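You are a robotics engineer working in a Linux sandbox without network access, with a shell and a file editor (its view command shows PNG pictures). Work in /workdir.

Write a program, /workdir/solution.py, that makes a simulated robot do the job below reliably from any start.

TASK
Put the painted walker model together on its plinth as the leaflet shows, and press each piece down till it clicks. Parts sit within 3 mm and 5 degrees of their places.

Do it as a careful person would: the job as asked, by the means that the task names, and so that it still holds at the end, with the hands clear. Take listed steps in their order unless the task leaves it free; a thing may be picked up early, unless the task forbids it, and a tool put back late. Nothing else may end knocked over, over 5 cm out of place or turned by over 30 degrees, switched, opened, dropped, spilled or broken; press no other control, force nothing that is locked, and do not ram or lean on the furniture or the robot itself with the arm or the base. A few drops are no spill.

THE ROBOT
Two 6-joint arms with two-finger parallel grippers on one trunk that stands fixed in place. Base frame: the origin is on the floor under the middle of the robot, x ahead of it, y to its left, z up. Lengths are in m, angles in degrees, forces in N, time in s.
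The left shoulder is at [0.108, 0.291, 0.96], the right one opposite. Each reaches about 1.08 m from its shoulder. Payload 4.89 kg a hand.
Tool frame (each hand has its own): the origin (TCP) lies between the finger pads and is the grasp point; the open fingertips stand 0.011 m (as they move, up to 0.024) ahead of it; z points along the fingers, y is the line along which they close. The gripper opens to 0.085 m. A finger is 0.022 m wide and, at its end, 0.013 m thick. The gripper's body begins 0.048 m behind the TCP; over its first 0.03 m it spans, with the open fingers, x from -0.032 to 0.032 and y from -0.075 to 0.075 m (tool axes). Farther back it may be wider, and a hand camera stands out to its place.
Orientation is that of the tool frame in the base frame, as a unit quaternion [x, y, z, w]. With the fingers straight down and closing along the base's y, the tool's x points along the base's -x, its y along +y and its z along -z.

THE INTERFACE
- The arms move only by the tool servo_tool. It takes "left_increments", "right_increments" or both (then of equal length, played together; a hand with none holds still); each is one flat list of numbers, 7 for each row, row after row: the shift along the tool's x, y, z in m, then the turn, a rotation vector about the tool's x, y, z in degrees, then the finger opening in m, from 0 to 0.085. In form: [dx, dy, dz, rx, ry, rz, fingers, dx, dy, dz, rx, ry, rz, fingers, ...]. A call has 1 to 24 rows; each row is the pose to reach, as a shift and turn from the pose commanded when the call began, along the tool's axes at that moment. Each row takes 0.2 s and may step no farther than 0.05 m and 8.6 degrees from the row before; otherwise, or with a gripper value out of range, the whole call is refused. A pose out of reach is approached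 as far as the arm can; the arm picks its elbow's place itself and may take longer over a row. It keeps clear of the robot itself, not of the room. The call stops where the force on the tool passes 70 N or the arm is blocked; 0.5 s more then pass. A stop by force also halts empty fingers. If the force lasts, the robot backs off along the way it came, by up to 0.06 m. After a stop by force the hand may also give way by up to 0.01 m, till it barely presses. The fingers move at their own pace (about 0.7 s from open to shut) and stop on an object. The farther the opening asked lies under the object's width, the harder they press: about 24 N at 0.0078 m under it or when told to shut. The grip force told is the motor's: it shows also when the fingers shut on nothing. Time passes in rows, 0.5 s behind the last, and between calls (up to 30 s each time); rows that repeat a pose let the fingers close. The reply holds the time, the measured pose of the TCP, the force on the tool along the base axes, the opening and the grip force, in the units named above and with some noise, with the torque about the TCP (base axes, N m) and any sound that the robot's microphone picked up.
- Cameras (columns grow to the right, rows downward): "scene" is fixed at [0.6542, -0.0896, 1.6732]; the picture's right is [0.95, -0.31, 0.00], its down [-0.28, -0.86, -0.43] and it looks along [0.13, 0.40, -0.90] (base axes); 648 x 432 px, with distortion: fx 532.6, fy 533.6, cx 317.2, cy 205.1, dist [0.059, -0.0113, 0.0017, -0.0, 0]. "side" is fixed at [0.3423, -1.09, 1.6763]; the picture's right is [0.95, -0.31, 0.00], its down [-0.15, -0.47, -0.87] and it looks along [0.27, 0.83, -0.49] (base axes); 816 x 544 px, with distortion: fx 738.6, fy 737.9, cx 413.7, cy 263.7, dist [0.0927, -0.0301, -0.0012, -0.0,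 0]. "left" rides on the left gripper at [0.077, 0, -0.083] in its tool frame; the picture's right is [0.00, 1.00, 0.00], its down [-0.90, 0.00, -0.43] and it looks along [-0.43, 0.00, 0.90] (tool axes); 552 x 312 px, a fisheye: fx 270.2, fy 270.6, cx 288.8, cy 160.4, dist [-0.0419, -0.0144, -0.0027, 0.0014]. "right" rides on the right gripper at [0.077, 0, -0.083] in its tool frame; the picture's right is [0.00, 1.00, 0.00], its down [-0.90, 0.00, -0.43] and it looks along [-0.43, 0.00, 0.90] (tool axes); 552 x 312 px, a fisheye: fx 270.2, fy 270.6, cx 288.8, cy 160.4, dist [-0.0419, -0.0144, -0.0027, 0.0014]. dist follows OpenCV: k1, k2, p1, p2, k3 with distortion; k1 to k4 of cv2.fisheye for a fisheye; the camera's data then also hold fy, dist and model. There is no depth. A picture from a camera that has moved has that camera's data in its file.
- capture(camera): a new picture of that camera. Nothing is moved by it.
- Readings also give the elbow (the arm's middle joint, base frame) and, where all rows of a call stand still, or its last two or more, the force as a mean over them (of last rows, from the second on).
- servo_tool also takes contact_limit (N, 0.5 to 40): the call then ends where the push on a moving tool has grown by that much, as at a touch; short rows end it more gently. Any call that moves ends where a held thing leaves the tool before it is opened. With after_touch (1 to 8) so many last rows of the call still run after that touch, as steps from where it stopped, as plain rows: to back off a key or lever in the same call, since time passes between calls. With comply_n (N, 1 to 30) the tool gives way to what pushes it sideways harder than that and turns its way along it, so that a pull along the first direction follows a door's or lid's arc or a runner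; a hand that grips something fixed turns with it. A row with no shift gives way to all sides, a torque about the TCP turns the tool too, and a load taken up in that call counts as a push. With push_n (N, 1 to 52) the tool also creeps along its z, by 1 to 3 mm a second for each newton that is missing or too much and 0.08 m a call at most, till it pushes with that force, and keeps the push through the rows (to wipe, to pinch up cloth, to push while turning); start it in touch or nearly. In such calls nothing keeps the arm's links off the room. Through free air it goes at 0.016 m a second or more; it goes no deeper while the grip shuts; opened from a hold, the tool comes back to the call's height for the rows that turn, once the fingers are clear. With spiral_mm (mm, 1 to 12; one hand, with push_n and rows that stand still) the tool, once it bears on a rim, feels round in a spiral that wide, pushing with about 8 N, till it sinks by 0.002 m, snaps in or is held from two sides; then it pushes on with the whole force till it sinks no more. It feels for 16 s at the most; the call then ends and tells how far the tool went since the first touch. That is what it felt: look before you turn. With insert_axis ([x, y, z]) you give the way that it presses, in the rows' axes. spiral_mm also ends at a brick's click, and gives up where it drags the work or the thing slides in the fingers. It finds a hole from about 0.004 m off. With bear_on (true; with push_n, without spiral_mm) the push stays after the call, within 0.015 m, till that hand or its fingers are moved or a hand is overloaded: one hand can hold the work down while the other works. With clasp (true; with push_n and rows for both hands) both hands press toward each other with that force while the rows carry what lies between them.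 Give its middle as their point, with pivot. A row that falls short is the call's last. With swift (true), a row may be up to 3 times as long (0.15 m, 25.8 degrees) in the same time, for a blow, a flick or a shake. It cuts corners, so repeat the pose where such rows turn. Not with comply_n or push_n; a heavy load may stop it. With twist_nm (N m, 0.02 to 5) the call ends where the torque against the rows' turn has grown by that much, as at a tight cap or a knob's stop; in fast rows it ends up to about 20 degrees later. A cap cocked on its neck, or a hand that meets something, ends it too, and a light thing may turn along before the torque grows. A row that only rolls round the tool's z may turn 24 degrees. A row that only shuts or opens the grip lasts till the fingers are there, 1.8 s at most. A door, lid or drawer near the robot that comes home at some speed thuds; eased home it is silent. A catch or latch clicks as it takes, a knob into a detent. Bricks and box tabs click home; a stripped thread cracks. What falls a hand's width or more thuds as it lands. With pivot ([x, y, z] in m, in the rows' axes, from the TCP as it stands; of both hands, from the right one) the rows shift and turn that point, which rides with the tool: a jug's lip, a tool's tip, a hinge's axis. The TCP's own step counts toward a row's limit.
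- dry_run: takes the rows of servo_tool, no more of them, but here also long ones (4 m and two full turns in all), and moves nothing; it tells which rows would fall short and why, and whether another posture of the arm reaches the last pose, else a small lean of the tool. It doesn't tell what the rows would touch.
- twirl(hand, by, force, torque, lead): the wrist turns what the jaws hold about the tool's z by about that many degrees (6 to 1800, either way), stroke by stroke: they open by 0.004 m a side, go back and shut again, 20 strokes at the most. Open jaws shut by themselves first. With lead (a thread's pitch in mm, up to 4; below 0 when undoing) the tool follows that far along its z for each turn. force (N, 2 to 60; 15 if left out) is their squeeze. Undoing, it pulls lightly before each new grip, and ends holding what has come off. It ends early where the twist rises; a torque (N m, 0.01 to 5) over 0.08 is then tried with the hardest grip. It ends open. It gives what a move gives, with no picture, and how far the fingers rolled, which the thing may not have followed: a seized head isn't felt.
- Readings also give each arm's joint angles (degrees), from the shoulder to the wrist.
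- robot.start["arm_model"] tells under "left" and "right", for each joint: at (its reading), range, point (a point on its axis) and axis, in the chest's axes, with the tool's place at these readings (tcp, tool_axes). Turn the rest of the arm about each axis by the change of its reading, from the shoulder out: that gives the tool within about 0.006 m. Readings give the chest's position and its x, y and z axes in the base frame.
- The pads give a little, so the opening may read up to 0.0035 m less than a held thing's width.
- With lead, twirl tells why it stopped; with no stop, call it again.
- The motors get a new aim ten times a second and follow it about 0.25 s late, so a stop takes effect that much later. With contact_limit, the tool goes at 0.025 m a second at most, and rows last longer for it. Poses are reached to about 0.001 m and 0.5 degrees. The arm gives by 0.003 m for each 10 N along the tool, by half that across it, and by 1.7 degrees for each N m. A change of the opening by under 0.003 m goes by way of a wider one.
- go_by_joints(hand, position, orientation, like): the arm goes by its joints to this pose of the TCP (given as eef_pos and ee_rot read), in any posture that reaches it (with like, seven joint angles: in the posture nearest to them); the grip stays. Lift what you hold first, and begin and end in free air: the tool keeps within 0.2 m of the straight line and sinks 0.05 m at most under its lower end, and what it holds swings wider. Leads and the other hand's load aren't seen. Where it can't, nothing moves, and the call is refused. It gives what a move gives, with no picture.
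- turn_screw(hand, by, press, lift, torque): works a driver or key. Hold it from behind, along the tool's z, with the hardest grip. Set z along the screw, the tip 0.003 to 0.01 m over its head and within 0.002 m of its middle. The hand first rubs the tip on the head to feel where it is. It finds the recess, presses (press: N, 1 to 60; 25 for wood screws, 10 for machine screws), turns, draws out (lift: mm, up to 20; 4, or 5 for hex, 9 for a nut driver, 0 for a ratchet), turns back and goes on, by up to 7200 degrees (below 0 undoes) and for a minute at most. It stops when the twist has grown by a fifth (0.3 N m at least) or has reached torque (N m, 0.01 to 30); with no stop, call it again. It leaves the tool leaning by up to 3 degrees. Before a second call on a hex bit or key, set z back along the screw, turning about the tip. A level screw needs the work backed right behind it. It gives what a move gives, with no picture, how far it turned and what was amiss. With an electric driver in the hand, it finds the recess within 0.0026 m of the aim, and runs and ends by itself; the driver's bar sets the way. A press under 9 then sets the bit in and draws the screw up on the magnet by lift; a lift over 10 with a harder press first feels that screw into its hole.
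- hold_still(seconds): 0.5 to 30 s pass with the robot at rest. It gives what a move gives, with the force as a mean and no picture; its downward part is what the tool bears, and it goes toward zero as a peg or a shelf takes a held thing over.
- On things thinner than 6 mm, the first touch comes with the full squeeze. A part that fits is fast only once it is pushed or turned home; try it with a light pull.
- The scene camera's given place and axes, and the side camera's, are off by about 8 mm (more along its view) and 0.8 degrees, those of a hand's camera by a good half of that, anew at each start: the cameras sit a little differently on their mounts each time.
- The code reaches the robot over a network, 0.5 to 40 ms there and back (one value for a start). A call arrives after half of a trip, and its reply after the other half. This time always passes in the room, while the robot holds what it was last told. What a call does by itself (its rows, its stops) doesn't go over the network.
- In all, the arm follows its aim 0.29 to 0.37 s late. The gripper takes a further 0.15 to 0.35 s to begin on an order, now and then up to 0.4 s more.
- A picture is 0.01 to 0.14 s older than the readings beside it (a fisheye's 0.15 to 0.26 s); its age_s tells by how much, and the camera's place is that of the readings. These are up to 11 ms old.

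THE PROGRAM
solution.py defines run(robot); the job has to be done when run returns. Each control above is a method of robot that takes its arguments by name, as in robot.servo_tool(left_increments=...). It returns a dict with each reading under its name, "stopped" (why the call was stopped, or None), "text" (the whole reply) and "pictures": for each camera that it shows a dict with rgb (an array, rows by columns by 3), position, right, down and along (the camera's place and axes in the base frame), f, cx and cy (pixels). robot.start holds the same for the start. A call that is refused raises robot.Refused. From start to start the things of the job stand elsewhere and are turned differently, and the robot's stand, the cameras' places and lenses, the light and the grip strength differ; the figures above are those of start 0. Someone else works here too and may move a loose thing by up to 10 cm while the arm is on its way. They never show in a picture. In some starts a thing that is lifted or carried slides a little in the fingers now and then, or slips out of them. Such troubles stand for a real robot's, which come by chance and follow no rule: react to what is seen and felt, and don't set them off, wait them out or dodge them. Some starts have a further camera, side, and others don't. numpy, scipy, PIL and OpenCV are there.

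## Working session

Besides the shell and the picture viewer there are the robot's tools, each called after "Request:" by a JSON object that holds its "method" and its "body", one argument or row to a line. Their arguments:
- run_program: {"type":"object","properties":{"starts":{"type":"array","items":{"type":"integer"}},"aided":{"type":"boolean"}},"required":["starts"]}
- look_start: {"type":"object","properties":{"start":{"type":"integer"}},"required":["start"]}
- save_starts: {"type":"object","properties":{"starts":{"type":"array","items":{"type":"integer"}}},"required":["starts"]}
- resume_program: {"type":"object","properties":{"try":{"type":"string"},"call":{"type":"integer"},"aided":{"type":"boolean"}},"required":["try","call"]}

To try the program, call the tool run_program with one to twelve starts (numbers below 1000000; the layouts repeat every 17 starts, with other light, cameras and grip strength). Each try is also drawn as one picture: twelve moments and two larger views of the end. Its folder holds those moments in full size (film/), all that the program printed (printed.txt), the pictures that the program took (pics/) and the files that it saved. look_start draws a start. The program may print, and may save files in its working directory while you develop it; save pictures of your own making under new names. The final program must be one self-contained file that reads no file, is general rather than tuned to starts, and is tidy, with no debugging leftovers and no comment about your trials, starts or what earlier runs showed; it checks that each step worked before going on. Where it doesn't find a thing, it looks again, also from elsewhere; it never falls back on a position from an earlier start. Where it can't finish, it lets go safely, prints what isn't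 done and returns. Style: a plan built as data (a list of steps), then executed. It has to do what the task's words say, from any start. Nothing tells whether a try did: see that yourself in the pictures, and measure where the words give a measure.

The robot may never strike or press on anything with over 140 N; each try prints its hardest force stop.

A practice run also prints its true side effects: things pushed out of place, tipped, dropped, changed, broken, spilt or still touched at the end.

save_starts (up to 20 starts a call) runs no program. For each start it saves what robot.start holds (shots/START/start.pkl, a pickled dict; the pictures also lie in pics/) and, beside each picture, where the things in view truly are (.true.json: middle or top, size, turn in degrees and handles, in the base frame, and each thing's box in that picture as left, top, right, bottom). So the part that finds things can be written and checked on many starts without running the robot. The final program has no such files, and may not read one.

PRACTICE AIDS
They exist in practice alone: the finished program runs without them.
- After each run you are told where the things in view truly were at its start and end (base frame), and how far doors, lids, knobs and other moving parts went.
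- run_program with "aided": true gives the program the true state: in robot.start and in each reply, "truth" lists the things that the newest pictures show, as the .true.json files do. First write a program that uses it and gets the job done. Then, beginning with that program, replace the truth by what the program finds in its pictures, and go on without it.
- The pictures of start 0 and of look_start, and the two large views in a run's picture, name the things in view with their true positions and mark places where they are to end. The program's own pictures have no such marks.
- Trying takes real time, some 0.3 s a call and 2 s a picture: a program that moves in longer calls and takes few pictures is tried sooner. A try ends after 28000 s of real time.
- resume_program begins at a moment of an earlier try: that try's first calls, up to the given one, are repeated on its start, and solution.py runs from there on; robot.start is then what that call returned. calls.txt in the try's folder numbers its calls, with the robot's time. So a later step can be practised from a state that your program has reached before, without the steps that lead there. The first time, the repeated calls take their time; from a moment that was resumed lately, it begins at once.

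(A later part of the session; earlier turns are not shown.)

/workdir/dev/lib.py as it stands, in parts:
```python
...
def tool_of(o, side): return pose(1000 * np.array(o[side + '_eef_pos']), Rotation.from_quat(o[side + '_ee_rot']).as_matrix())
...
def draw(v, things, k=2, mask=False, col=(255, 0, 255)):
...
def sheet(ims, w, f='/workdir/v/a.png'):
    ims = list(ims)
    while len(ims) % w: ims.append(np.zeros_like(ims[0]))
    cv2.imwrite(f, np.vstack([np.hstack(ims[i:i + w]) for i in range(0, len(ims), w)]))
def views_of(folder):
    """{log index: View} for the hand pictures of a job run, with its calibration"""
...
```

Request:
{"method": "run_program", "body": {
  "starts": [27,29,34,35,36,37,40,45,48,49,50],
  "aided": true
}}

```text
start 27: the program did not end by itself; ended at 268 s after 106 calls; force stops 0; side effects: none; picture: runs/013_start27/film.png
truly, at the start (base frame, m): walker plinth middle [0.704, 0.214, 0.763], turned -91.0 degrees; red leg middle [0.948, 0.341, 0.772], turned 75.0 degrees; yellow leg middle [0.672, 0.078, 0.772], turned 140.0 degrees; hip block middle [0.758, 0.389, 0.752], turned 172.0 degrees; green torso middle [0.84, 0.175, 0.762], turned -81.0 degrees; cream cockpit middle [0.836, 0.477, 0.756], turned 79.0 degrees; black engine middle [0.824, -0.019, 0.756], turned -166.0 degrees; copper exhaust pipe middle [0.959, 0.118, 0.759], turned -33.0 degrees; copper exhaust pipe middle [0.963, 0.186, 0.759], turned 48.0 degrees; drill arm middle [0.825, 0.319, 0.769], turned -92.0 degrees; red shoulder dome middle [0.916, 0.067, 0.748], turned -162.0 degrees; claw arm middle [0.93, -0.008, 0.769], turned -18.0 degrees; yellow shoulder dome middle [0.848, 0.053, 0.748], turned 48.0 degrees; white signal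 pod middle [0.723, 0.02, 0.751], turned 49.0 degrees; radar dish middle [0.751, 0.33, 0.75], turned 113.0 degrees; red thumb nut middle [0.372, 0.675, 0.824], turned 0.0 degrees
truly, at the end (base frame, m): walker plinth middle [0.702, 0.214, 0.763], turned -91.0 degrees; red leg middle [0.7, 0.234, 0.795], turned -91.0 degrees; yellow leg middle [0.7, 0.194, 0.795], turned -91.0 degrees; hip block middle [0.703, 0.214, 0.833], turned 89.0 degrees; green torso middle [0.818, 0.181, 0.762], turned -83.0 degrees; cream cockpit middle [0.836, 0.477, 0.756], turned 79.0 degrees; black engine middle [0.824, -0.019, 0.756], turned -166.0 degrees; copper exhaust pipe middle [0.959, 0.118, 0.759], turned -33.0 degrees; copper exhaust pipe middle [0.963, 0.186, 0.759], turned 48.0 degrees; drill arm middle [0.825, 0.319, 0.769], turned -92.0 degrees; red shoulder dome middle [0.916, 0.067, 0.748], turned -162.0 degrees; claw arm middle [0.93, -0.008, 0.769], turned -18.0 degrees; yellow shoulder dome middle [0.848, 0.053, 0.748], turned 48.0 degrees; white signal pod middle [0.723, 0.02, 0.751], turned 49.0 degrees; radar dish middle [0.751, 0.33, 0.75], turned 113.0 degrees; short castle wall middle [0.778, -0.088, 0.761], turned -4.0 degrees

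start 29: the program ran to its end; ended at 926 s after 404 calls; force stops 0; side effects: none; picture: runs/013_start29/film.png
truly, at the start (base frame, m): walker plinth middle [0.794, 0.177, 0.763], turned -88.0 degrees; red leg middle [0.884, 0.483, 0.772], turned 99.0 degrees; yellow leg middle [1.044, 0.033, 0.772], turned 31.0 degrees; hip block middle [0.808, 0.367, 0.752], turned -179.0 degrees; green torso middle [0.933, 0.179, 0.762], turned -90.0 degrees; cream cockpit middle [0.903, 0.107, 0.756], turned 13.0 degrees; black engine middle [0.762, 0.058, 0.756], turned -15.0 degrees; copper exhaust pipe middle [0.956, 0.273, 0.759], turned 58.0 degrees; copper exhaust pipe middle [0.802, 0.01, 0.759], turned 16.0 degrees; drill arm middle [1.023, 0.19, 0.769], turned -178.0 degrees; red shoulder dome middle [0.763, 0.32, 0.748], turned -75.0 degrees; claw arm middle [0.881, 0.006, 0.769], turned 27.0 degrees; yellow shoulder dome middle [0.743, -0.03, 0.748], turned 55.0 degrees; white signal pod middle [0.984, -0.011, 0.751], turned -15.0 degrees; radar dish middle [0.913, 0.346, 0.75], turned -143.0 degrees; round battlement middle [0.778, -0.09, 0.749], turned -90.0 degrees
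truly, at the end (base frame, m): walker plinth middle [0.793, 0.176, 0.763], turned -87.0 degrees; red leg middle [0.789, 0.196, 0.795], turned -88.0 degrees; yellow leg middle [0.791, 0.156, 0.795], turned -87.0 degrees; hip block middle [0.794, 0.176, 0.833], turned 93.0 degrees; green torso middle [0.793, 0.176, 0.861], turned -87.0 degrees; cream cockpit middle [0.763, 0.175, 0.861], turned -87.0 degrees; black engine middle [0.823, 0.178, 0.861], turned -87.0 degrees; copper exhaust pipe middle [0.823, 0.166, 0.889], turned -34.0 degrees; copper exhaust pipe middle [0.822, 0.19, 0.889], turned 48.0 degrees; drill arm middle [0.769, 0.219, 0.85], turned -87.0 degrees; red shoulder dome middle [0.791, 0.22, 0.881], turned -161.0 degrees; claw arm middle [0.774, 0.131, 0.85], turned -87.0 degrees; yellow shoulder dome middle [0.796, 0.133, 0.881], turned -5.0 degrees; white signal pod middle [0.794, 0.176, 0.888], turned 93.0 degrees; radar dish middle [0.794, 0.176, 0.902], turned -144.0 degrees; red thumb nut middle [0.472, 0.675, 0.824], turned 0.0 degrees

start 34: the program ran to its end; ended at 678 s after 304 calls; force stops 0; side effects: none; picture: runs/013_start34/film.png
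truly, at the start (base frame, m): walker plinth middle [0.717, 0.225, 0.763], turned -89.0 degrees; red leg middle [0.669, 0.335, 0.772], turned -179.0 degrees; yellow leg middle [0.692, 0.042, 0.772], turned -37.0 degrees; hip block middle [0.968, 0.401, 0.752], turned -32.0 degrees; green torso middle [0.941, 0.23, 0.762], turned -62.0 degrees; cream cockpit middle [0.769, 0.352, 0.756], turned -165.0 degrees; black engine middle [0.88, 0.043, 0.756], turned 163.0 degrees; copper exhaust pipe middle [0.795, 0.075, 0.759], turned 160.0 degrees; copper exhaust pipe middle [0.905, 0.144, 0.759], turned -112.0 degrees; drill arm middle [0.874, 0.483, 0.769], turned 127.0 degrees; red shoulder dome middle [0.83, 0.371, 0.748], turned -166.0 degrees; claw arm middle [0.838, 0.174, 0.769], turned -31.0 degrees; yellow shoulder dome middle [0.788, 0.01, 0.748], turned 114.0 degrees; white signal pod middle [0.849, 0.293, 0.751], turned -62.0 degrees; radar dish middle [0.73, 0.446, 0.75], turned -137.0 degrees; round battlement middle [0.678, -0.04, 0.749], turned -90.0 degrees
truly, at the end (base frame, m): walker plinth middle [0.714, 0.225, 0.763], turned -88.0 degrees; red leg middle [0.71, 0.245, 0.795], turned -87.0 degrees; yellow leg middle [0.712, 0.205, 0.795], turned -88.0 degrees; hip block middle [0.715, 0.225, 0.833], turned -87.0 degrees; green torso middle [0.714, 0.225, 0.861], turned -87.0 degrees; cream cockpit middle [0.684, 0.223, 0.861], turned -88.0 degrees; black engine middle [0.744, 0.226, 0.861], turned 93.0 degrees; copper exhaust pipe middle [0.743, 0.238, 0.889], turned 177.0 degrees; copper exhaust pipe middle [0.744, 0.214, 0.889], turned 171.0 degrees; drill arm middle [0.69, 0.267, 0.85], turned -88.0 degrees; red shoulder dome middle [0.713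, 0.269, 0.881], turned 93.0 degrees; claw arm middle [0.696, 0.18, 0.85], turned -87.0 degrees; yellow shoulder dome middle [0.717, 0.181, 0.881], turned 116.0 degrees; white signal pod middle [0.715, 0.225, 0.888], turned -87.0 degrees; radar dish middle [0.715, 0.225, 0.902], turned -152.0 degrees; spent cartridge middle [0.47, 0.715, 0.75], turned 3.0 degrees

start 35: the program ran to its end; ended at 743 s after 349 calls; force stops 0; side effects: none; picture: runs/013_start35/film.png
truly, at the start (base frame, m): walker plinth middle [0.754, 0.276, 0.763], turned -91.0 degrees; red leg middle [0.737, 0.436, 0.772], turned 37.0 degrees; yellow leg middle [0.996, 0.247, 0.772], turned 162.0 degrees; hip block middle [0.8, 0.58, 0.752], turned -33.0 degrees; green torso middle [0.892, 0.361, 0.762], turned 166.0 degrees; cream cockpit middle [0.834, 0.505, 0.756], turned 159.0 degrees; black engine middle [0.808, 0.142, 0.756], turned -90.0 degrees; copper exhaust pipe middle [0.709, 0.11, 0.759], turned -43.0 degrees; copper exhaust pipe middle [0.807, 0.386, 0.759], turned 168.0 degrees; drill arm middle [0.892, 0.071, 0.769], turned 80.0 degrees; red shoulder dome middle [0.979, 0.319, 0.748], turned -90.0 degrees; claw arm middle [0.873, 0.208, 0.769], turned 65.0 degrees; yellow shoulder dome middle [0.683, 0.169, 0.748], turned -12.0 degrees; white signal pod middle [0.742, 0.158, 0.751], turned -30.0 degrees; radar dish middle [0.762, 0.514, 0.75], turned -62.0 degrees; round battlement middle [0.728, 0.01, 0.749], turned -90.0 degrees
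truly, at the end (base frame, m): walker plinth middle [0.752, 0.275, 0.763], turned -90.0 degrees; red leg middle [0.75, 0.295, 0.795], turned -91.0 degrees; yellow leg middle [0.749, 0.255, 0.795], turned -89.0 degrees; hip block middle [0.753, 0.275, 0.833], turned 90.0 degrees; green torso middle [0.752, 0.275, 0.861], turned -91.0 degrees; cream cockpit middle [0.722, 0.275, 0.861], turned -91.0 degrees; black engine middle [0.782, 0.275, 0.861], turned -91.0 degrees; copper exhaust pipe middle [0.782, 0.263, 0.889], turned 45.0 degrees; copper exhaust pipe middle [0.782, 0.287, 0.889], turned 170.0 degrees; drill arm middle [0.731, 0.318, 0.85], turned -91.0 degrees; red shoulder dome middle [0.753, 0.319, 0.881], turned -179.0 degrees; claw arm middle [0.731, 0.231, 0.85], turned -90.0 degrees; yellow shoulder dome middle [0.752, 0.231, 0.881], turned -145.0 degrees; white signal pod middle [0.753, 0.275, 0.888], turned -91.0 degrees; radar dish middle [0.753, 0.275, 0.902], turned -80.0 degrees; red thumb nut middle [0.422, 0.775, 0.824], turned 0.0 degrees

start 36: the program ran to its end; ended at 705 s after 325 calls; force stops 0; side effects: none; picture: runs/013_start36/film.png
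truly, at the start (base frame, m): walker plinth middle [0.712, 0.275, 0.763], turned -90.0 degrees; red leg middle [0.665, 0.464, 0.772], turned -21.0 degrees; yellow leg middle [0.879, 0.07, 0.772], turned 154.0 degrees; hip block middle [0.904, 0.513, 0.752], turned 24.0 degrees; green torso middle [0.835, 0.293, 0.762], turned -95.0 degrees; cream cockpit middle [0.898, 0.126, 0.756], turned 145.0 degrees; black engine middle [0.709, 0.093, 0.756], turned -116.0 degrees; copper exhaust pipe middle [0.623, 0.266, 0.759], turned 8.0 degrees; copper exhaust pipe middle [0.913, 0.202, 0.759], turned -73.0 degrees; drill arm middle [0.829, 0.416, 0.769], turned -140.0 degrees; red shoulder dome middle [0.753, 0.483, 0.748], turned -54.0 degrees; claw arm middle [0.94, 0.259, 0.769], turned 86.0 degrees; yellow shoulder dome middle [0.825, 0.162, 0.748], turned -138.0 degrees; white signal pod middle [0.776, 0.05, 0.751], turned 175.0 degrees; radar dish middle [0.718, 0.404, 0.75], turned 52.0 degrees; round battlement middle [0.678, 0.01, 0.749], turned -90.0 degrees
truly, at the end (base frame, m): walker plinth middle [0.713, 0.276, 0.763], turned -90.0 degrees; red leg middle [0.71, 0.296, 0.795], turned -90.0 degrees; yellow leg middle [0.71, 0.256, 0.795], turned -90.0 degrees; hip block middle [0.714, 0.276, 0.833], turned -90.0 degrees; green torso middle [0.714, 0.276, 0.861], turned -90.0 degrees; cream cockpit middle [0.684, 0.276, 0.861], turned -90.0 degrees; black engine middle [0.743, 0.276, 0.861], turned -90.0 degrees; copper exhaust pipe middle [0.743, 0.288, 0.889], turned 51.0 degrees; copper exhaust pipe middle [0.743, 0.264, 0.889], turned 63.0 degrees; drill arm middle [0.692, 0.32, 0.85], turned -91.0 degrees; red shoulder dome middle [0.714, 0.32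, 0.881], turned 21.0 degrees; claw arm middle [0.692, 0.232, 0.85], turned -90.0 degrees; yellow shoulder dome middle [0.714, 0.232, 0.881], turned 148.0 degrees; white signal pod middle [0.714, 0.276, 0.888], turned -89.0 degrees; radar dish middle [0.714, 0.276, 0.902], turned 23.0 degrees; cork holder middle [0.3, 0.775, 0.868], turned 0.0 degrees

start 37: the program ran to its end; ended at 1024 s after 578 calls; force stops 0; side effects: none; picture: runs/013_start37/film.png
truly, at the start (base frame, m): walker plinth middle [0.711, 0.29, 0.763], turned -105.0 degrees; red leg middle [0.974, 0.297, 0.772], turned -22.0 degrees; yellow leg middle [0.971, 0.075, 0.772], turned -7.0 degrees; hip block middle [0.702, 0.459, 0.752], turned 32.0 degrees; green torso middle [0.863, 0.3, 0.762], turned -79.0 degrees; cream cockpit middle [0.88, 0.491, 0.756], turned -111.0 degrees; black engine middle [0.808, 0.105, 0.756], turned 94.0 degrees; copper exhaust pipe middle [0.736, 0.138, 0.759], turned -142.0 degrees; copper exhaust pipe middle [0.819, 0.162, 0.759], turned 68.0 degrees; drill arm middle [0.796, 0.445, 0.769], turned 93.0 degrees; red shoulder dome middle [0.972, 0.379, 0.748], turned 158.0 degrees; claw arm middle [0.931, 0.153, 0.769], turned 174.0 degrees; yellow shoulder dome middle [0.84, 0.213, 0.748], turned -153.0 degrees; white signal pod middle [0.653, 0.15, 0.751], turned 67.0 degrees; radar dish middle [0.75, 0.539, 0.75], turned -146.0 degrees; round battlement middle [0.678, 0.01, 0.749], turned -90.0 degrees
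truly, at the end (base frame, m): walker plinth middle [0.693, 0.294, 0.763], turned -108.0 degrees; red leg middle [0.696, 0.313, 0.795], turned -108.0 degrees; yellow leg middle [0.684, 0.275, 0.795], turned -108.0 degrees; hip block middle [0.693, 0.293, 0.833], turned 72.0 degrees; green torso middle [0.693, 0.293, 0.861], turned -108.0 degrees; cream cockpit middle [0.88, 0.491, 0.756], turned -111.0 degrees; black engine middle [0.807, 0.104, 0.756], turned 94.0 degrees; copper exhaust pipe middle [0.736, 0.138, 0.759], turned -142.0 degrees; copper exhaust pipe middle [0.819, 0.162, 0.759], turned 68.0 degrees; drill arm middle [0.796, 0.445, 0.769], turned 93.0 degrees; red shoulder dome middle [0.972, 0.379, 0.748], turned 158.0 degrees; claw arm middle [0.931, 0.153, 0.769], turned 174.0 degrees; yellow shoulder dome middle [0.84, 0.213, 0.748], turned -153.0 degrees; white signal pod middle [0.653, 0.15, 0.751], turned 67.0 degrees; radar dish middle [0.75, 0.539, 0.75], turned -146.0 degrees; red thumb nut middle [0.372, 0.775, 0.824], turned 0.0 degrees
Stopped: the engine did not click home. Not done: fit the engine, fit the cockpit, fit the exhaust pipe, fit the exhaust pipe, fit the drill arm, fit the claw arm, fit the red dome, fit the yellow dome, fit the signal pod, fit the radar dish, look the model over.

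start 40: the program ran to its end; ended at 513 s after 183 calls; force stops 0; side effects: none; picture: runs/013_start40/film.png
truly, at the start (base frame, m): walker plinth middle [0.712, 0.271, 0.763], turned -84.0 degrees; red leg middle [0.889, 0.473, 0.772], turned -29.0 degrees; yellow leg middle [0.951, 0.07, 0.772], turned 91.0 degrees; hip block middle [0.806, 0.46, 0.752], turned 26.0 degrees; green torso middle [0.839, 0.299, 0.762], turned -92.0 degrees; cream cockpit middle [0.719, 0.393, 0.756], turned 154.0 degrees; black engine middle [0.676, 0.153, 0.756], turned -10.0 degrees; copper exhaust pipe middle [0.861, 0.211, 0.759], turned 90.0 degrees; copper exhaust pipe middle [0.822, 0.395, 0.759], turned -43.0 degrees; drill arm middle [0.688, 0.518, 0.769], turned -155.0 degrees; red shoulder dome middle [0.938, 0.414, 0.748], turned 18.0 degrees; claw arm middle [0.759, 0.118, 0.769], turned -90.0 degrees; yellow shoulder dome middle [0.842, 0.059, 0.748], turned 179.0 degrees; white signal pod middle [0.765, 0.06, 0.751], turned 166.0 degrees; radar dish middle [0.796, 0.577, 0.75], turned -100.0 degrees; portcullis middle [0.735, -0.064, 0.767], turned -90.0 degrees
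truly, at the end (base frame, m): walker plinth middle [0.676, 0.277, 0.763], turned -86.0 degrees; red leg middle [0.889, 0.473, 0.772], turned -29.0 degrees; yellow leg middle [0.951, 0.07, 0.772], turned 91.0 degrees; hip block middle [0.806, 0.46, 0.752], turned 26.0 degrees; green torso middle [0.839, 0.299, 0.762], turned -92.0 degrees; cream cockpit middle [0.719, 0.393, 0.756], turned 154.0 degrees; black engine middle [0.676, 0.153, 0.756], turned -10.0 degrees; copper exhaust pipe middle [0.861, 0.211, 0.759], turned 90.0 degrees; copper exhaust pipe middle [0.822, 0.395, 0.759], turned -43.0 degrees; drill arm middle [0.688, 0.518, 0.769], turned -155.0 degrees; red shoulder dome middle [0.938, 0.414, 0.748], turned 18.0 degrees; claw arm middle [0.759, 0.118, 0.769], turned -90.0 degrees; yellow shoulder dome middle [0.842, 0.059, 0.748], turned 179.0 degrees; white signal pod middle [0.765, 0.06, 0.751], turned 166.0 degrees; radar dish middle [0.796, 0.577, 0.75], turned -100.0 degrees
Stopped: the red leg was not found. Not done: gather the far parts, fit the red leg, fit the yellow leg, gather the far parts that were hemmed in, fit the hip block, fit the torso, fit the engine, fit the cockpit, fit the exhaust pipe, fit the exhaust pipe, fit the drill arm, fit the claw arm, fit the red dome, fit the yellow dome, fit the signal pod, fit the radar dish, look the model over.

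start 45: the program ran to its end; ended at 703 s after 340 calls; force stops 0; side effects: none; picture: runs/013_start45/film.png
truly, at the start (base frame, m): walker plinth middle [0.713, 0.2, 0.763], turned -91.0 degrees; red leg middle [0.663, 0.426, 0.772], turned -119.0 degrees; yellow leg middle [0.74, 0.076, 0.772], turned -127.0 degrees; hip block middle [0.863, 0.308, 0.752], turned 70.0 degrees; green torso middle [0.861, 0.208, 0.762], turned -84.0 degrees; cream cockpit middle [0.808, 0.335, 0.756], turned 165.0 degrees; black engine middle [0.806, 0.409, 0.756], turned 156.0 degrees; copper exhaust pipe middle [0.866, 0.078, 0.759], turned -87.0 degrees; copper exhaust pipe middle [0.931, 0.09, 0.759], turned -162.0 degrees; drill arm middle [0.722, 0.557, 0.769], turned 179.0 degrees; red shoulder dome middle [0.917, 0.361, 0.748], turned 106.0 degrees; claw arm middle [0.816, 0.084, 0.769], turned -175.0 degrees; yellow shoulder dome middle [0.751, 0.345, 0.748], turned -53.0 degrees; white signal pod middle [0.685, 0.056, 0.751], turned 89.0 degrees; radar dish middle [0.698, 0.348, 0.75], turned -166.0 degrees; castle base middle [0.745, -0.29, 0.752], turned -90.0 degrees
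truly, at the end (base frame, m): walker plinth middle [0.713, 0.202, 0.763], turned -92.0 degrees; red leg middle [0.711, 0.223, 0.795], turned -92.0 degrees; yellow leg middle [0.71, 0.183, 0.795], turned -91.0 degrees; hip block middle [0.714, 0.202, 0.833], turned -91.0 degrees; green torso middle [0.713, 0.202, 0.861], turned -91.0 degrees; cream cockpit middle [0.683, 0.203, 0.861], turned -91.0 degrees; black engine middle [0.743, 0.202, 0.861], turned 89.0 degrees; copper exhaust pipe middle [0.743, 0.214, 0.889], turned -90.0 degrees; copper exhaust pipe middle [0.743, 0.19, 0.889], turned -59.0 degrees; drill arm middle [0.692, 0.246, 0.85], turned -92.0 degrees; red shoulder dome middle [0.715, 0.246, 0.881], turned 14.0 degrees; claw arm middle [0.691, 0.159, 0.85], turned -92.0 degrees; yellow shoulder dome middle [0.713, 0.158, 0.881], turned -143.0 degrees; white signal pod middle [0.714, 0.202, 0.888], turned 89.0 degrees; radar dish middle [0.714, 0.202, 0.902], turned 162.0 degrees; cork holder middle [0.3, 0.725, 0.868], turned 0.0 degrees

start 48: the program ran to its end; ended at 712 s after 335 calls; force stops 0; side effects: none; picture: runs/013_start48/film.png
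truly, at the start (base frame, m): walker plinth middle [0.712, 0.225, 0.763], turned -90.0 degrees; red leg middle [0.762, 0.456, 0.772], turned -151.0 degrees; yellow leg middle [0.748, 0.102, 0.772], turned 54.0 degrees; hip block middle [0.902, 0.461, 0.752], turned 67.0 degrees; green torso middle [0.929, 0.219, 0.762], turned -58.0 degrees; cream cockpit middle [0.763, 0.337, 0.756], turned 1.0 degrees; black engine middle [0.845, 0.104, 0.756], turned 39.0 degrees; copper exhaust pipe middle [0.672, 0.051, 0.759], turned -96.0 degrees; copper exhaust pipe middle [0.848, 0.354, 0.759], turned -159.0 degrees; drill arm middle [0.817, 0.464, 0.769], turned 178.0 degrees; red shoulder dome middle [0.665, 0.536, 0.748], turned -8.0 degrees; claw arm middle [0.617, 0.094, 0.769], turned -30.0 degrees; yellow shoulder dome middle [0.924, 0.033, 0.748], turned -58.0 degrees; white signal pod middle [0.686, 0.1, 0.751], turned -147.0 degrees; radar dish middle [0.805, 0.158, 0.75], turned 12.0 degrees; round battlement middle [0.678, -0.04, 0.749], turned -90.0 degrees
truly, at the end (base frame, m): walker plinth middle [0.71, 0.225, 0.763], turned -90.0 degrees; red leg middle [0.708, 0.245, 0.795], turned -90.0 degrees; yellow leg middle [0.708, 0.205, 0.795], turned -91.0 degrees; hip block middle [0.711, 0.225, 0.833], turned -90.0 degrees; green torso middle [0.711, 0.224, 0.861], turned -90.0 degrees; cream cockpit middle [0.681, 0.224, 0.861], turned -91.0 degrees; black engine middle [0.74, 0.225, 0.861], turned 90.0 degrees; copper exhaust pipe middle [0.74, 0.213, 0.889], turned -64.0 degrees; copper exhaust pipe middle [0.74, 0.237, 0.889], turned -143.0 degrees; drill arm middle [0.689, 0.268, 0.85], turned -91.0 degrees; red shoulder dome middle [0.711,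 0.268, 0.881], turned -67.0 degrees; claw arm middle [0.69, 0.18, 0.85], turned -89.0 degrees; yellow shoulder dome middle [0.711, 0.18, 0.881], turned 93.0 degrees; white signal pod middle [0.711, 0.224, 0.888], turned -90.0 degrees; radar dish middle [0.711, 0.224, 0.902], turned -5.0 degrees; extractor grille middle [0.3, 0.725, 0.827], turned 0.0 degrees

start 49: the program ran to its end; ended at 969 s after 468 calls; force stops 0; side effects: none; picture: runs/013_start49/film.png
truly, at the start (base frame, m): walker plinth middle [0.695, 0.226, 0.763], turned -106.0 degrees; red leg middle [0.908, 0.199, 0.772], turned -97.0 degrees; yellow leg middle [0.82, 0.301, 0.772], turned -81.0 degrees; hip block middle [0.832, 0.38, 0.752], turned -171.0 degrees; green torso middle [0.964, 0.092, 0.762], turned -87.0 degrees; cream cockpit middle [0.651, 0.543, 0.756], turned -71.0 degrees; black engine middle [0.822, 0.026, 0.756], turned 14.0 degrees; copper exhaust pipe middle [0.867, 0.106, 0.759], turned 98.0 degrees; copper exhaust pipe middle [0.835, 0.238, 0.759], turned -42.0 degrees; drill arm middle [0.643, 0.39, 0.769], turned -128.0 degrees; red shoulder dome middle [0.643, 0.466, 0.748], turned 37.0 degrees; claw arm middle [0.923, 0.369, 0.769], turned 88.0 degrees; yellow shoulder dome middle [0.927, 0.284, 0.748], turned -61.0 degrees; white signal pod middle [0.664, 0.061, 0.751], turned -30.0 degrees; radar dish middle [0.72, 0.44, 0.75], turned 46.0 degrees; red thumb nut middle [0.372, 0.725, 0.824], turned 0.0 degrees
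truly, at the end (base frame, m): walker plinth middle [0.694, 0.226, 0.763], turned -107.0 degrees; red leg middle [0.698, 0.245, 0.795], turned -107.0 degrees; yellow leg middle [0.686, 0.207, 0.795], turned -107.0 degrees; hip block middle [0.695, 0.225, 0.833], turned -107.0 degrees; green torso middle [0.695, 0.225, 0.861], turned -107.0 degrees; cream cockpit middle [0.666, 0.234, 0.861], turned -108.0 degrees; black engine middle [0.723, 0.217, 0.861], turned 73.0 degrees; copper exhaust pipe middle [0.72, 0.205, 0.889], turned 170.0 degrees; copper exhaust pipe middle [0.726, 0.228, 0.889], turned -15.0 degrees; drill arm middle [0.686, 0.273, 0.85], turned -107.0 degrees; red shoulder dome middle [0.708, 0.267, 0.881], turned 66.0 degrees; claw arm middle [0.662, 0.189, 0.85], turned -106.0 degrees; yellow shoulder dome middle [0.683, 0.183, 0.881], turned 16.0 degrees; white signal pod middle [0.695, 0.225, 0.888], turned -106.0 degrees; radar dish middle [0.695, 0.225, 0.902], turned 16.0 degrees; cork holder middle [0.3, 0.725, 0.868], turned 0.0 degrees

start 50: the program ran to its end; ended at 751 s after 345 calls; force stops 0; side effects: none; picture: runs/013_start50/film.png
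truly, at the start (base frame, m): walker plinth middle [0.694, 0.28, 0.763], turned -86.0 degrees; red leg middle [0.93, 0.418, 0.772], turned -70.0 degrees; yellow leg middle [0.843, 0.109, 0.772], turned -153.0 degrees; hip block middle [0.86, 0.508, 0.752], turned -103.0 degrees; green torso middle [0.832, 0.31, 0.762], turned -150.0 degrees; cream cockpit middle [0.722, 0.515, 0.756], turned 15.0 degrees; black engine middle [0.829, 0.169, 0.756], turned -134.0 degrees; copper exhaust pipe middle [0.697, 0.068, 0.759], turned 152.0 degrees; copper exhaust pipe middle [0.732, 0.161, 0.759], turned 54.0 degrees; drill arm middle [0.933, 0.338, 0.769], turned -21.0 degrees; red shoulder dome middle [0.707, 0.416, 0.748], turned 116.0 degrees; claw arm middle [0.913, 0.199, 0.769], turned 130.0 degrees; yellow shoulder dome middle [0.906, 0.068, 0.748], turned -133.0 degrees; white signal pod middle [0.667, 0.163, 0.751], turned 72.0 degrees; radar dish middle [0.792, 0.435, 0.75], turned -5.0 degrees; round battlement middle [0.678, 0.01, 0.749], turned -90.0 degrees
truly, at the end (base frame, m): walker plinth middle [0.691, 0.279, 0.763], turned -86.0 degrees; red leg middle [0.688, 0.299, 0.795], turned -86.0 degrees; yellow leg middle [0.69, 0.259, 0.795], turned -86.0 degrees; hip block middle [0.693, 0.279, 0.833], turned 94.0 degrees; green torso middle [0.692, 0.279, 0.861], turned -86.0 degrees; cream cockpit middle [0.662, 0.277, 0.861], turned -86.0 degrees; black engine middle [0.721, 0.281, 0.861], turned 94.0 degrees; copper exhaust pipe middle [0.722, 0.269, 0.889], turned 170.0 degrees; copper exhaust pipe middle [0.721, 0.293, 0.889], turned 69.0 degrees; drill arm middle [0.667, 0.321, 0.85], turned -86.0 degrees; red shoulder dome middle [0.69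, 0.323, 0.881], turned 14.0 degrees; claw arm middle [0.674, 0.234, 0.85], turned -87.0 degrees; yellow shoulder dome middle [0.695, 0.235, 0.881], turned 148.0 degrees; white signal pod middle [0.693, 0.279, 0.888], turned 94.0 degrees; radar dish middle [0.693, 0.279, 0.902], turned -7.0 degrees; red thumb nut middle [0.372, 0.775, 0.824], turned 0.0 degrees
```

```bash
cd /workdir; ls runs/013_start27; cat runs/013_start27/printed.txt | tail; tail -15 runs/013_start27/calls.txt | cut -c1-200; cd dev; OMP_NUM_THREADS=1 python3 odd.py 013_start29 013_start34 013_start35 013_start36 013_start45 013_start48 013_start49 013_start50
```

```text
calls.txt
film
film.png
pics
printed.txt
solution.py
92 238.5 s servo_tool
93 240.6 s servo_tool
94 240.7 s capture
95 244.2 s servo_tool
96 245.2 s servo_tool
97 249.7 s servo_tool
98 249.7 s capture
99 254.7 s servo_tool
100 254.8 s capture
101 258.8 s servo_tool
102 258.8 s capture
103 262.9 s servo_tool
104 262.9 s capture
105 267.9 s servo_tool
106 268.0 s capture
== 013_start29 layout 12 fitted 14 calls 403 min model r 0.53 min seat r 0.40 
   88 calibrated signal pod right [ 1.6  -0.25 -3.27  0.48 -0.08 -0.18] [793.87 177.41 740.64] [0.98 1.   1.04]
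   116 touch red leg (-0.5 0.3 -0.3) F(0.0 0.7 3.6) w19.7 
   117 press red leg (-0.4 0.4 -1.2) F(-1.6 -4.2 18.7) w19.7 heard: snap
   157 touch hip block (-0.2 0.5 -0.7) F(-0.5 -0.5 2.6) w21.9 
   158 press hip block (0.3 0.6 -1.5) F(-0.8 -4.2 17.1) w21.9 heard: snap
   170 hover torso hold d(-0.9 0.1 1.6) turn(-0.1 -0.4 0.0) r 0.44 w 33.9
   177 touch torso (0.6 0.1 -1.5) F(1.9 0.5 3.1) w33.9 
   178 press torso (1.0 0.3 -2.4) F(0.8 -2.0 17.1) w33.9 heard: snap
   310 hover red dome hold d(-1.5 0.1 1.8) turn(-0.1 -2.7 0.1) r 0.38 w 27.6
   330 hover yellow dome hold d(-1.2 -0.0 1.4) turn(-0.0 -2.3 0.1) r 0.28 w 27.7
   334 touch yellow dome (-0.9 -0.3 4.4) F(0.5 -1.2 0.5) w27.7 
   345 pregrasp  signal pod [5.2 0.8 -0.0 |-0.0 -0.0 1.1] r 0.38/0.51 cost 4.3 open 52 lean 0 left
   363 found  signal pod 0.60 at (848.8 -20.6 740.6) tilt 0 ['0.61@15', '0.61@15', '0.60@0']
== 013_start34 layout 0 fitted 14 calls 303 min model r 0.52 min seat r 0.40 
   109 touch torso (0.1 0.8 -0.1) F(-0.1 -0.6 4.0) w34.0 
   110 press torso (0.3 1.3 -1.0) F(1.8 -0.7 18.5) w34.0 heard: snap
   273 hover signal pod hold d(-0.3 -0.1 2.4) turn(0.3 0.5 -0.5) r 0.38 w 34.1
== 013_start35 layout 1 fitted 14 calls 348 min model r 0.52 min seat r 0.43 
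   113 hover torso hold d(-1.2 0.1 2.2) turn(-0.2 -0.6 0.1) r 0.59 w 34.1
   118 touch torso (0.2 0.2 -1.3) F(-1.8 0.3 0.8) w34.1 
   119 press torso (0.1 0.2 -2.6) F(-2.4 0.1 15.2) w34.1 heard: snap
   153 hover cockpit hold d(-2.3 -0.0 0.4) turn(0.1 -3.9 -0.8) r 0.44 w 24.7
   218 touch drill arm (-0.1 -0.1 -0.8) F(-4.4 2.6 3.3) w19.8 
   219 press drill arm (-0.4 0.3 -1.9) F(-2.6 -2.8 16.2) w19.8 heard: snap
   233 hover claw arm hold d(-1.0 0.0 1.6) turn(0.0 -0.9 0.7) r 0.54 w 20.2
   292 hover yellow dome hold d(-1.7 -0.2 1.7) turn(0.2 -3.1 0.0) r 0.31 w 27.8
== 013_start36 layout 2 fitted 14 calls 324 min model r 0.52 min seat r 0.49 
   132 hover engine hold d(0.9 0.0 -1.7) turn(0.1 -0.7 -0.3) r 0.49 w 41.9
   249 hover red dome hold d(1.4 -0.0 -2.1) turn(0.0 2.3 -0.0) r 0.54 w 27.9
   270 hover yellow dome hold d(1.7 -0.1 -5.8) turn(0.1 2.8 -0.0) r 0.34 w 27.8
== 013_start45 layout 11 fitted 14 calls 339 min model r 0.55 min seat r 0.38 
   227 touch drill arm (0.2 1.4 3.6) F(-1.6 -1.0 -0.7) w20.0 
   228 press drill arm (0.1 1.1 -0.9) F(-4.2 -3.0 7.5) w20.0 heard: snap
== 013_start48 layout 14 fitted 14 calls 334 min model r 0.54 min seat r 0.40 
   73 touch yellow leg (-0.7 -0.8 6.8) F(0.6 1.1 1.1) w20.0 
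   241 hover claw arm hold d(2.0 1.6 6.8) turn(-1.7 2.1 0.0) r 0.38 w 20.1
== 013_start49 layout 15 fitted 14 calls 467 min model r 0.50 min seat r 0.42 
   54 hover red leg hold d(0.9 0.3 -1.7) turn(-0.2 0.4 0.2) r 0.48 w 18.0
   54 model red leg [-2.3 -1.4 0.0 |0.0 0.0 0.4] r 0.75
   86 pregrasp  hip block [0.5 3.7 -0.0 |0.0 -0.0 0.4] r 0.10/0.52 cost 0.4 open 40 lean 0 left
   105 found  hip block 0.62 at (733.4 394.4 740.5) tilt 0 ['0.59@13', '0.59@13', '0.57@14']
   129 hover torso hold d(0.8 -0.0 -1.6) turn(0.1 0.5 0.1) r 0.64 w 46.0
   141 fitted  torso [0.1 -0.6 2.0 |-0.1 -0.2 0.4] r 0.68
   153 touch engine (0.5 -1.6 31.7) F(-0.4 -0.3 0.3) w42.1 
   155 hover engine hold d(2.8 0.5 -1.7) turn(-0.6 3.3 -0.3) r 0.60 w 42.1
   157 touch engine (1.1 -2.6 33.6) F(-0.5 -1.4 1.3) w42.1 
   161 touch engine (1.5 -1.4 34.0) F(-0.1 -0.7 0.4) w42.1 
   165 touch engine (2.2 -4.6 34.4) F(-0.1 -0.4 -0.5) w42.1 
   169 touch engine (2.8 -3.0 34.6) F(-0.7 -0.7 1.0) w42.1 
   173 touch engine (0.2 -2.4 34.6) F(0.0 -0.1 0.5) w42.1 
   177 touch engine (0.9 -0.9 34.5) F(-0.1 0.4 1.3) w42.1 
   181 touch engine (1.4 -6.3 34.7) F(0.0 -0.8 1.3) w42.1 
   197 hover engine hold d(1.0 0.1 -1.6) turn(0.1 0.0 -0.0) r 0.58 w 41.8
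   214 hover cockpit hold d(-1.8 1.1 1.3) turn(-0.4 -3.6 -0.3) r 0.43 w 24.7
   278 touch drill arm (-0.1 -0.1 7.6) F(0.6 -0.1 0.7) w20.3 
   285 touch drill arm (0.6 -0.0 7.9) F(-0.3 -0.3 1.1) w20.3 
   290 touch drill arm (-1.0 0.1 8.1) F(-0.4 -0.2 -0.2) w20.3 
   317 touch claw arm (-0.3 0.9 6.5) F(2.7 0.2 1.9) w19.9 
   321 touch claw arm (0.5 0.2 5.8) F(1.2 0.2 -1.7) w19.9 
   328 touch claw arm (0.3 0.6 8.4) F(0.3 0.4 1.3) w19.9 
   346 hover red dome hold d(0.7 0.1 -1.9) turn(-0.1 1.6 0.1) r 0.55 w 27.5
   371 touch yellow dome (-0.1 0.1 4.9) F(-0.6 -0.1 1.2) w27.6 
   378 touch yellow dome (-1.1 0.2 3.7) F(-0.4 0.7 1.2) w27.6 
   379 press yellow dome (-1.4 0.8 3.0) F(0.1 -1.8 17.0) w27.6 
   384 touch yellow dome (0.8 0.5 3.8) F(-0.1 -0.5 1.2) w27.6 
   385 press yellow dome (0.0 0.5 2.8) F(0.5 1.3 13.7) w27.6 
   391 touch yellow dome (1.2 0.1 3.6) F(0.9 -0.7 1.3) w27.6 
   392 press yellow dome (0.8 0.5 3.0) F(0.1 -1.0 14.3) w27.6 
   399 touch yellow dome (-1.4 0.3 3.5) F(-1.0 0.2 0.9) w27.6 
   400 press yellow dome (-0.6 0.2 3.1) F(2.0 -0.9 14.2) w27.6 
   404 touch yellow dome (0.4 0.4 3.7) F(-0.1 0.3 1.1) w27.6 
   405 press yellow dome (-0.8 0.6 3.1) F(0.9 -2.2 14.1) w27.6 
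   410 touch yellow dome (-0.8 -0.3 3.9) F(-0.0 -0.9 -0.3) w27.6 
   411 press yellow dome (-1.3 -0.1 3.1) F(-0.2 -0.8 14.1) w27.6 
   418 touch yellow dome (-1.0 -0.5 -1.6) F(-2.3 0.4 -0.1) w27.6 
   419 press yellow dome (-1.0 -0.1 -3.5) F(-1.4 -2.2 14.9) w27.6 heard: snap
   433 hover signal pod hold d(1.4 -0.0 -1.4) turn(-0.0 2.6 -0.7) r 0.58 w 34.3
== 013_start50 layout 16 fitted 14 calls 344 min model r 0.52 min seat r 0.45 
   88 hover hip block hold d(0.4 -0.0 2.7) turn(0.0 0.6 -0.0) r 0.35 w 22.0
   193 touch exhaust pipe (-1.5 -0.4 6.7) F(-0.4 0.2 1.2) w13.5 
   255 hover red dome hold d(0.1 -0.0 -1.9) turn(-0.0 0.0 -0.0) r 0.45 w 27.6
```

```bash
cd /workdir/dev; OMP_NUM_THREADS=1 python3 ev.py 013_start40 | cut -c1-190; OMP_NUM_THREADS=1 python3 odd.py 013_start37 | cut -c1-170 | head -70
```

```text
3 plinth 0.52 rough [1.8 4.7 7.0 |0.0 0.0 0.5]
18 calibrated left [ 5.61  4.63 -3.93 -0.4   0.26  0.44  4.92] [711.65 270.85 740.46] [1.35 1.09 0.79]
69 looked n=18
116 looked n=21
155 looked n=19
155 found red dome 0.52 at (937.7 413.2 740.5) tilt 0 ['0.37@477', '0.33@74', '0.32@490']
155 found yellow dome 0.51 at (842.1 59.1 740.5) tilt 0 ['0.29@436', '0.27@473', '0.23@161']
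155 found exhaust pipe 0.42 at (861.5 210.7 740.5) tilt 0 ['0.36@188', '0.14@370', '0.14@412']
155 found exhaust pipe 0.36 at (821.7 394.9 740.5) tilt 0 ['0.36@0', '0.14@238', '0.14@265']
155 found cockpit 0.28 at (801.8 302.0 740.5) tilt 0 ['0.27@8', '0.27@50', '0.25@50']
155 found red leg 0.26 at (890.8 476.1 740.5) tilt 0 ['0.20@0', '0.14@0', '0.12@1']
155 found engine 0.25 at (676.2 152.8 740.5) tilt 0 ['0.15@357', '0.12@417', '0.11@386']
155 found signal pod 0.22 at (764.6 59.8 740.5) tilt 0 ['0.15@432', '0.08@308', '0.07@266']
155 found radar dish 0.22 at (796.3 576.5 740.5) tilt 0 ['0.14@201', '0.13@216', '0.11@552']
155 found claw arm 0.21 at (780.6 117.6 740.5) tilt 0 ['0.09@178', '0.09@248', '0.08@207']
155 found hip block 0.21 at (805.7 459.6 740.5) tilt 0 ['0.14@400', '0.11@337', '0.11@352']
155 found yellow leg 0.20 at (948.8 70.7 740.5) tilt 0 ['0.18@0', '0.10@1', '0.10@180']
155 found drill arm 0.19 at (697.9 498.2 740.5) tilt 0 ['0.14@388', '0.09@488', '0.08@606']
155 found torso 0.07 at (1059.8 91.4 740.5) tilt 0 ['0.13@300', '0.07@0', '0.06@160']
177 looked n=1
179 looked n=1
182 looked n=1
182 found red leg 0.26 at (891.1 476.1 740.5) tilt 0 ['0.20@0', '0.15@305', '0.15@0']
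== 013_start37 layout 3 fitted 4 calls 575 min model r 0.54 min seat r 0.36 Stopped: the engine did not click home. Not done: fit the engine, fit the cockpit, fit the exh
   46 bump  tool=(1069.9 431.0 816.6) goal=(862.6 300.0 842.4)
   120 hover torso hold d(-1.2 -0.4 2.1) turn(0.3 -0.6 0.1) r 0.63 w 33.9
   127 touch torso (-1.2 -0.2 -1.8) F(0.6 1.5 2.4) w33.9 
   128 press torso (-0.9 0.1 -2.8) F(0.0 1.9 14.7) w33.9 heard: snap
   144 touch engine (-0.4 -0.4 25.4) F(-0.5 -0.2 0.9) w41.9 
   148 touch engine (-0.2 0.3 25.3) F(0.2 0.8 1.9) w41.9 
   152 touch engine (0.1 1.7 25.7) F(0.0 -0.4 0.9) w41.9 
   156 touch engine (-0.5 -1.0 24.7) F(-0.3 -0.7 1.9) w41.9 
   160 touch engine (1.1 0.6 24.6) F(0.2 0.1 1.3) w41.9 
   164 touch engine (-1.6 0.7 24.7) F(-0.8 0.3 1.4) w41.9 
   168 touch engine (-0.0 3.5 25.4) F(-0.4 0.1 1.2) w41.9 
   172 touch engine (-0.4 -1.5 21.3) F(-0.0 -0.3 -1.5) w41.9 
   192 touch engine (0.1 1.7 13.8) F(-0.5 1.8 -0.5) w42.2 
   196 touch engine (-0.6 0.4 8.0) F(0.1 2.4 0.5) w42.2 
   200 touch engine (1.4 1.3 9.0) F(-0.6 1.9 -0.1) w42.2 
   204 touch engine (-0.9 1.7 9.1) F(0.9 2.0 -1.1) w42.2 
   208 touch engine (-0.4 1.3 7.7) F(0.5 3.8 1.1) w42.2 
   212 touch engine (-0.3 -0.2 8.5) F(0.4 3.1 1.4) w42.2 
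   216 touch engine (0.3 2.4 9.4) F(0.0 2.8 0.4) w42.2 
   221 touch engine (-0.3 -0.3 6.0) F(-0.5 2.0 1.4) w42.2 
   241 touch engine (0.6 2.0 11.3) F(-1.1 0.8 -0.3) w42.0 
   245 touch engine (0.6 1.0 11.1) F(-0.3 2.3 0.6) w42.0 
   249 touch engine (0.1 2.3 16.0) F(-0.1 0.9 -0.1) w42.0 
   253 touch engine (-0.9 1.2 11.8) F(-0.1 0.8 -0.1) w42.0 
   257 touch engine (1.2 2.1 12.3) F(0.0 1.4 -0.5) w42.0 
   261 touch engine (-0.9 1.8 11.7) F(-0.6 1.9 -0.4) w42.0 
   265 touch engine (-0.7 1.2 11.4) F(0.4 1.4 -1.0) w42.0 
   271 touch engine (0.6 0.2 5.4) F(0.0 3.9 1.2) w42.0 
   290 touch engine (0.3 -0.0 25.2) F(0.1 0.3 0.6) w41.8 
   294 touch engine (0.0 1.2 16.4) F(-0.1 1.7 -0.7) w41.8 
   298 touch engine (-0.4 1.5 14.0) F(-0.9 2.7 -0.0) w41.8 
   302 touch engine (-0.2 2.1 12.5) F(-1.4 1.9 -0.7) w41.8 
   306 touch engine (0.4 1.5 14.0) F(-0.9 1.4 -0.7) w41.8 
   310 touch engine (0.3 1.8 15.1) F(-0.3 2.9 -0.5) w41.8 
   314 touch engine (-1.1 3.3 15.0) F(-0.3 1.8 0.5) w41.8 
   318 touch engine (0.5 0.3 11.8) F(-1.2 1.7 -1.3) w41.8 
   338 touch engine (0.2 0.3 24.6) F(0.2 -0.4 1.5) w41.9 
   342 touch engine (-0.1 1.1 13.3) F(1.4 2.0 0.3) w41.9 
   346 touch engine (-0.3 1.8 15.6) F(-1.2 1.3 -1.3) w41.9 
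   350 touch engine (0.1 1.1 8.5) F(-0.0 1.5 -0.3) w41.9 
   355 touch engine (-0.1 0.7 7.2) F(0.1 2.5 1.2) w41.9 
   362 touch engine (0.6 -0.0 8.0) F(0.4 2.5 1.1) w41.9 
   368 touch engine (-0.2 1.4 9.2) F(0.7 1.7 0.8) w41.9 
   372 touch engine (-0.6 0.9 5.1) F(0.3 -0.2 1.7) w41.9 
   392 touch engine (-0.5 2.2 11.1) F(0.0 1.9 -0.5) w42.0 
   396 touch engine (-0.6 1.2 11.5) F(0.2 1.8 -0.9) w42.0 
   400 touch engine (-0.7 1.4 9.0) F(1.4 2.9 0.6) w42.0 
   407 touch engine (-0.2 -0.3 7.5) F(1.2 2.2 1.3) w42.0 
   411 touch engine (0.6 0.6 10.7) F(0.0 1.6 -0.3) w42.0 
   415 touch engine (-1.2 1.4 12.0) F(1.1 1.6 -0.4) w42.0 
   419 touch engine (0.1 2.3 9.9) F(0.3 1.5 1.1) w42.0 
   423 touch engine (0.2 1.4 5.3) F(-0.3 2.6 1.0) w42.0 
   433 pregrasp  engine [-0.5 -2.6 -0.0 |-0.0 0.0 -1.4] r 0.81/0.75 cost 10.7 open 60 lean 12 left
   443 touch engine (-1.6 0.4 24.6) F(-0.5 0.3 0.6) w42.3 
   447 touch engine (-1.7 0.2 24.7) F(-1.3 -0.4 0.4) w42.3 
   451 touch engine (-1.8 1.6 25.0) F(0.1 -0.4 0.9) w42.3 
   455 touch engine (-1.8 -1.2 24.1) F(0.1 -1.1 0.7) w42.3 
   459 touch engine (-0.8 0.8 24.5) F(-0.6 -0.2 0.7) w42.3 
   463 touch engine (-3.0 0.8 24.4) F(0.5 0.1 2.4) w42.3 
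   467 touch engine (-1.6 3.4 25.0) F(-1.1 0.5 1.6) w42.3 
   471 touch engine (-1.5 -2.3 23.8) F(0.4 -0.6 0.7) w42.3 
   491 touch engine (-0.3 1.5 15.6) F(0.9 1.8 -0.2) w42.3 
   495 touch engine (0.6 2.2 12.0) F(0.3 1.4 -0.1) w42.3 
   499 touch engine (0.2 1.0 11.6) F(0.9 1.1 -0.7) w42.3 
   503 touch engine (0.2 1.6 11.6) F(0.4 2.2 -0.8) w42.3 
   507 touch engine (0.2 0.7 8.5) F(-0.3 2.2 1.0) w42.3 
   511 touch engine (-0.5 0.3 16.1) F(0.9 2.8 -0.9) w42.3 
   515 touch engine (-0.2 3.8 14.0) F(-0.4 1.1 -0.9) w42.3 
   522 touch engine (0.7 -0.2 6.2) F(0.6 1.9 0.3) w42.3 
```

```bash
cd /workdir/dev; cat > t_b.py <<'E'
from data import *
log,E,get=views_of('/workdir/runs/013_start37')
for i in range(36,50):
    n,kw,o=log[i]
    if n!='capture':
        T=tool_of(o,'left');print(i,T[:3,3].round(),T[:3,2],o['left_contact_force'],o['stopped'])
sheet([draw(get(i),[],1) for i in (41,43,45,49)],2)
E
OMP_NUM_THREADS=1 python3 t_b.py; python3 ev.py 013_start49 "" 352 425 | cut -c1-130
```

```text
36 [821. 162. 840.] [-0.01  0.01 -1.  ] [-0.1, 0.5, -0.7] None
38 [944.  84. 846.] [ 0.31 -0.12 -0.94] [0.3, 0.9, -0.2] None
40 [653. 151. 831.] [-0.  0. -1.] [-0.6, 0.8, -1.0] None
42 [750. 537. 834.] [-0.01  0.   -1.  ] [0.2, -0.8, 0.0] None
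44 [1083.  447.  832.] [ 0.65  0.02 -0.76] [-46.3, 5.7, 26.3] None
46 [1070.  431.  817.] [ 0.59  0.01 -0.8 ] [-5.6, 0.0, 1.3] stopped in row 6 (left hand): the held thing left the tool; the commanded pose is now the measured one
47 [1070.  432.  856.] [ 0.59  0.01 -0.8 ] [-0.3, 0.4, 0.5] None
48 [862. 300. 842.] [ 0.   -0.01 -1.  ] [0.4, 0.3, 0.0] None
352 released tool=(707.3 266.6 899.2) force=(0.2 -0.4 -0.2)
355 model [-0.2 -0.3 0.0 |-0.0 -0.0 0.5] r 0.64
355 fitted red dome [-0.4 0.4 0.9 |0.0 -0.0 -0.0] r 0.77
355 plan name=yellow dome fitting=True tilt=0.0 left=0.1 at=(927.7 284.9 740.6) to=(682.4 182.7 873.1) cost=0.4
357 pregrasp yellow dome [0.8 -0.8 0.0 |0.0 -0.0 -2.2] r 0.71/0.71 cost 0.4 open 46 lean 0 left
362 closed w 27.6/27.5 [-0.6 -0.0 -0.1 |0.1 -0.2 -0.4] F(-0.9 0.5 -0.3)
363 inhand [0.4 0.3 -0.1 |0.1 -0.2 -0.1]
366 hover hold d(-1.7 0.2 0.3) turn(-0.1 -3.3 -0.1) r 0.41 w 27.6
366 model [-0.3 0.2 0.0 |-0.0 -0.0 -0.3] r 0.67
368 hover hold d(-1.0 -0.0 1.5) turn(0.0 -1.6 -0.1) r 0.46 w 27.6
368 model [-0.2 0.2 0.0 |-0.0 0.0 -0.1] r 0.59
370 above (-0.4 -0.0 8.9) nudge (0, 0)
371 touch (-0.1 0.1 4.9) F(-0.6 -0.1 1.2) w27.6 
373 hover hold d(-0.9 0.1 1.1) turn(-0.1 -1.5 -0.1) r 0.50 w 27.6
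373 model [-0.0 0.0 0.0 |-0.0 -0.0 0.2] r 0.60
377 above (-0.7 -0.2 9.4) nudge (0, 0)
378 touch (-1.1 0.2 3.7) F(-0.4 0.7 1.2) w27.6 
379 press (-1.4 0.8 3.0) F(0.1 -1.8 17.0) w27.6 
381 hover hold d(-0.1 0.0 0.0) turn(0.0 -0.0 -0.0) r 0.52 w 27.6
381 model [-0.1 0.0 0.0 |-0.0 -0.0 -0.0] r 0.63
383 above (1.8 -0.0 9.6) nudge (1.5, 0)
384 touch (0.8 0.5 3.8) F(-0.1 -0.5 1.2) w27.6 
385 press (0.0 0.5 2.8) F(0.5 1.3 13.7) w27.6 
387 hover hold d(0.1 -0.0 -0.1) turn(0.0 0.3 0.0) r 0.52 w 27.6
387 model [0.1 -0.2 0.0 |-0.0 0.0 0.0] r 0.61
390 above (-1.2 -0.0 9.5) nudge (-1.5, 0)
391 touch (1.2 0.1 3.6) F(0.9 -0.7 1.3) w27.6 
392 press (0.8 0.5 3.0) F(0.1 -1.0 14.3) w27.6 
394 hover hold d(0.1 0.0 -0.1) turn(-0.0 0.1 -0.0) r 0.52 w 27.6
394 model [-0.0 0.3 0.0 |-0.0 0.0 -0.1] r 0.59
398 above (-1.0 -1.1 8.6) nudge (0, 1.3)
399 touch (-1.4 0.3 3.5) F(-1.0 0.2 0.9) w27.6 
400 press (-0.6 0.2 3.1) F(2.0 -0.9 14.2) w27.6 
402 hover hold d(-0.0 0.0 -0.1) turn(-0.0 -0.0 0.0) r 0.52 w 27.6
402 model [-0.3 -0.4 -0.0 |-0.0 0.0 0.1] r 0.57
403 above (-0.1 1.5 9.1) nudge (0, -1.3)
404 touch (0.4 0.4 3.7) F(-0.1 0.3 1.1) w27.6 
405 press (-0.8 0.6 3.1) F(0.9 -2.2 14.1) w27.6 
407 hover hold d(-0.0 0.0 0.1) turn(-0.0 -0.0 -0.0) r 0.52 w 27.6
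407 model [0.2 0.3 0.0 |-0.0 0.0 -0.1] r 0.54
409 above (3.1 -0.1 9.3) nudge (3, 0)
410 touch (-0.8 -0.3 3.9) F(-0.0 -0.9 -0.3) w27.6 
411 press (-1.3 -0.1 3.1) F(-0.2 -0.8 14.1) w27.6 
413 hover hold d(0.1 -0.0 -0.1) turn(0.1 0.1 -0.0) r 0.52 w 27.6
413 model [0.2 0.2 0.0 |-0.0 -0.0 0.0] r 0.58
417 above (-2.0 -0.0 8.7) nudge (-3, 0)
418 touch (-1.0 -0.5 -1.6) F(-2.3 0.4 -0.1) w27.6 
419 press (-1.0 -0.1 -3.5) F(-1.4 -2.2 14.9) w27.6 heard: snap
421 released tool=(683.5 186.2 897.4) force=(-0.1 -0.4 0.6)
424 model [-0.1 -0.4 0.0 |-0.0 -0.0 -0.2] r 0.65
424 fitted yellow dome [0.1 0.3 0.6 |0.1 -0.0 0.0] r 0.71
424 plan name=signal pod fitting=True tilt=0.0 left=0.1 at=(664.2 59.5 740.5) to=(695.0 225.5 877.2) cost=10.4
```

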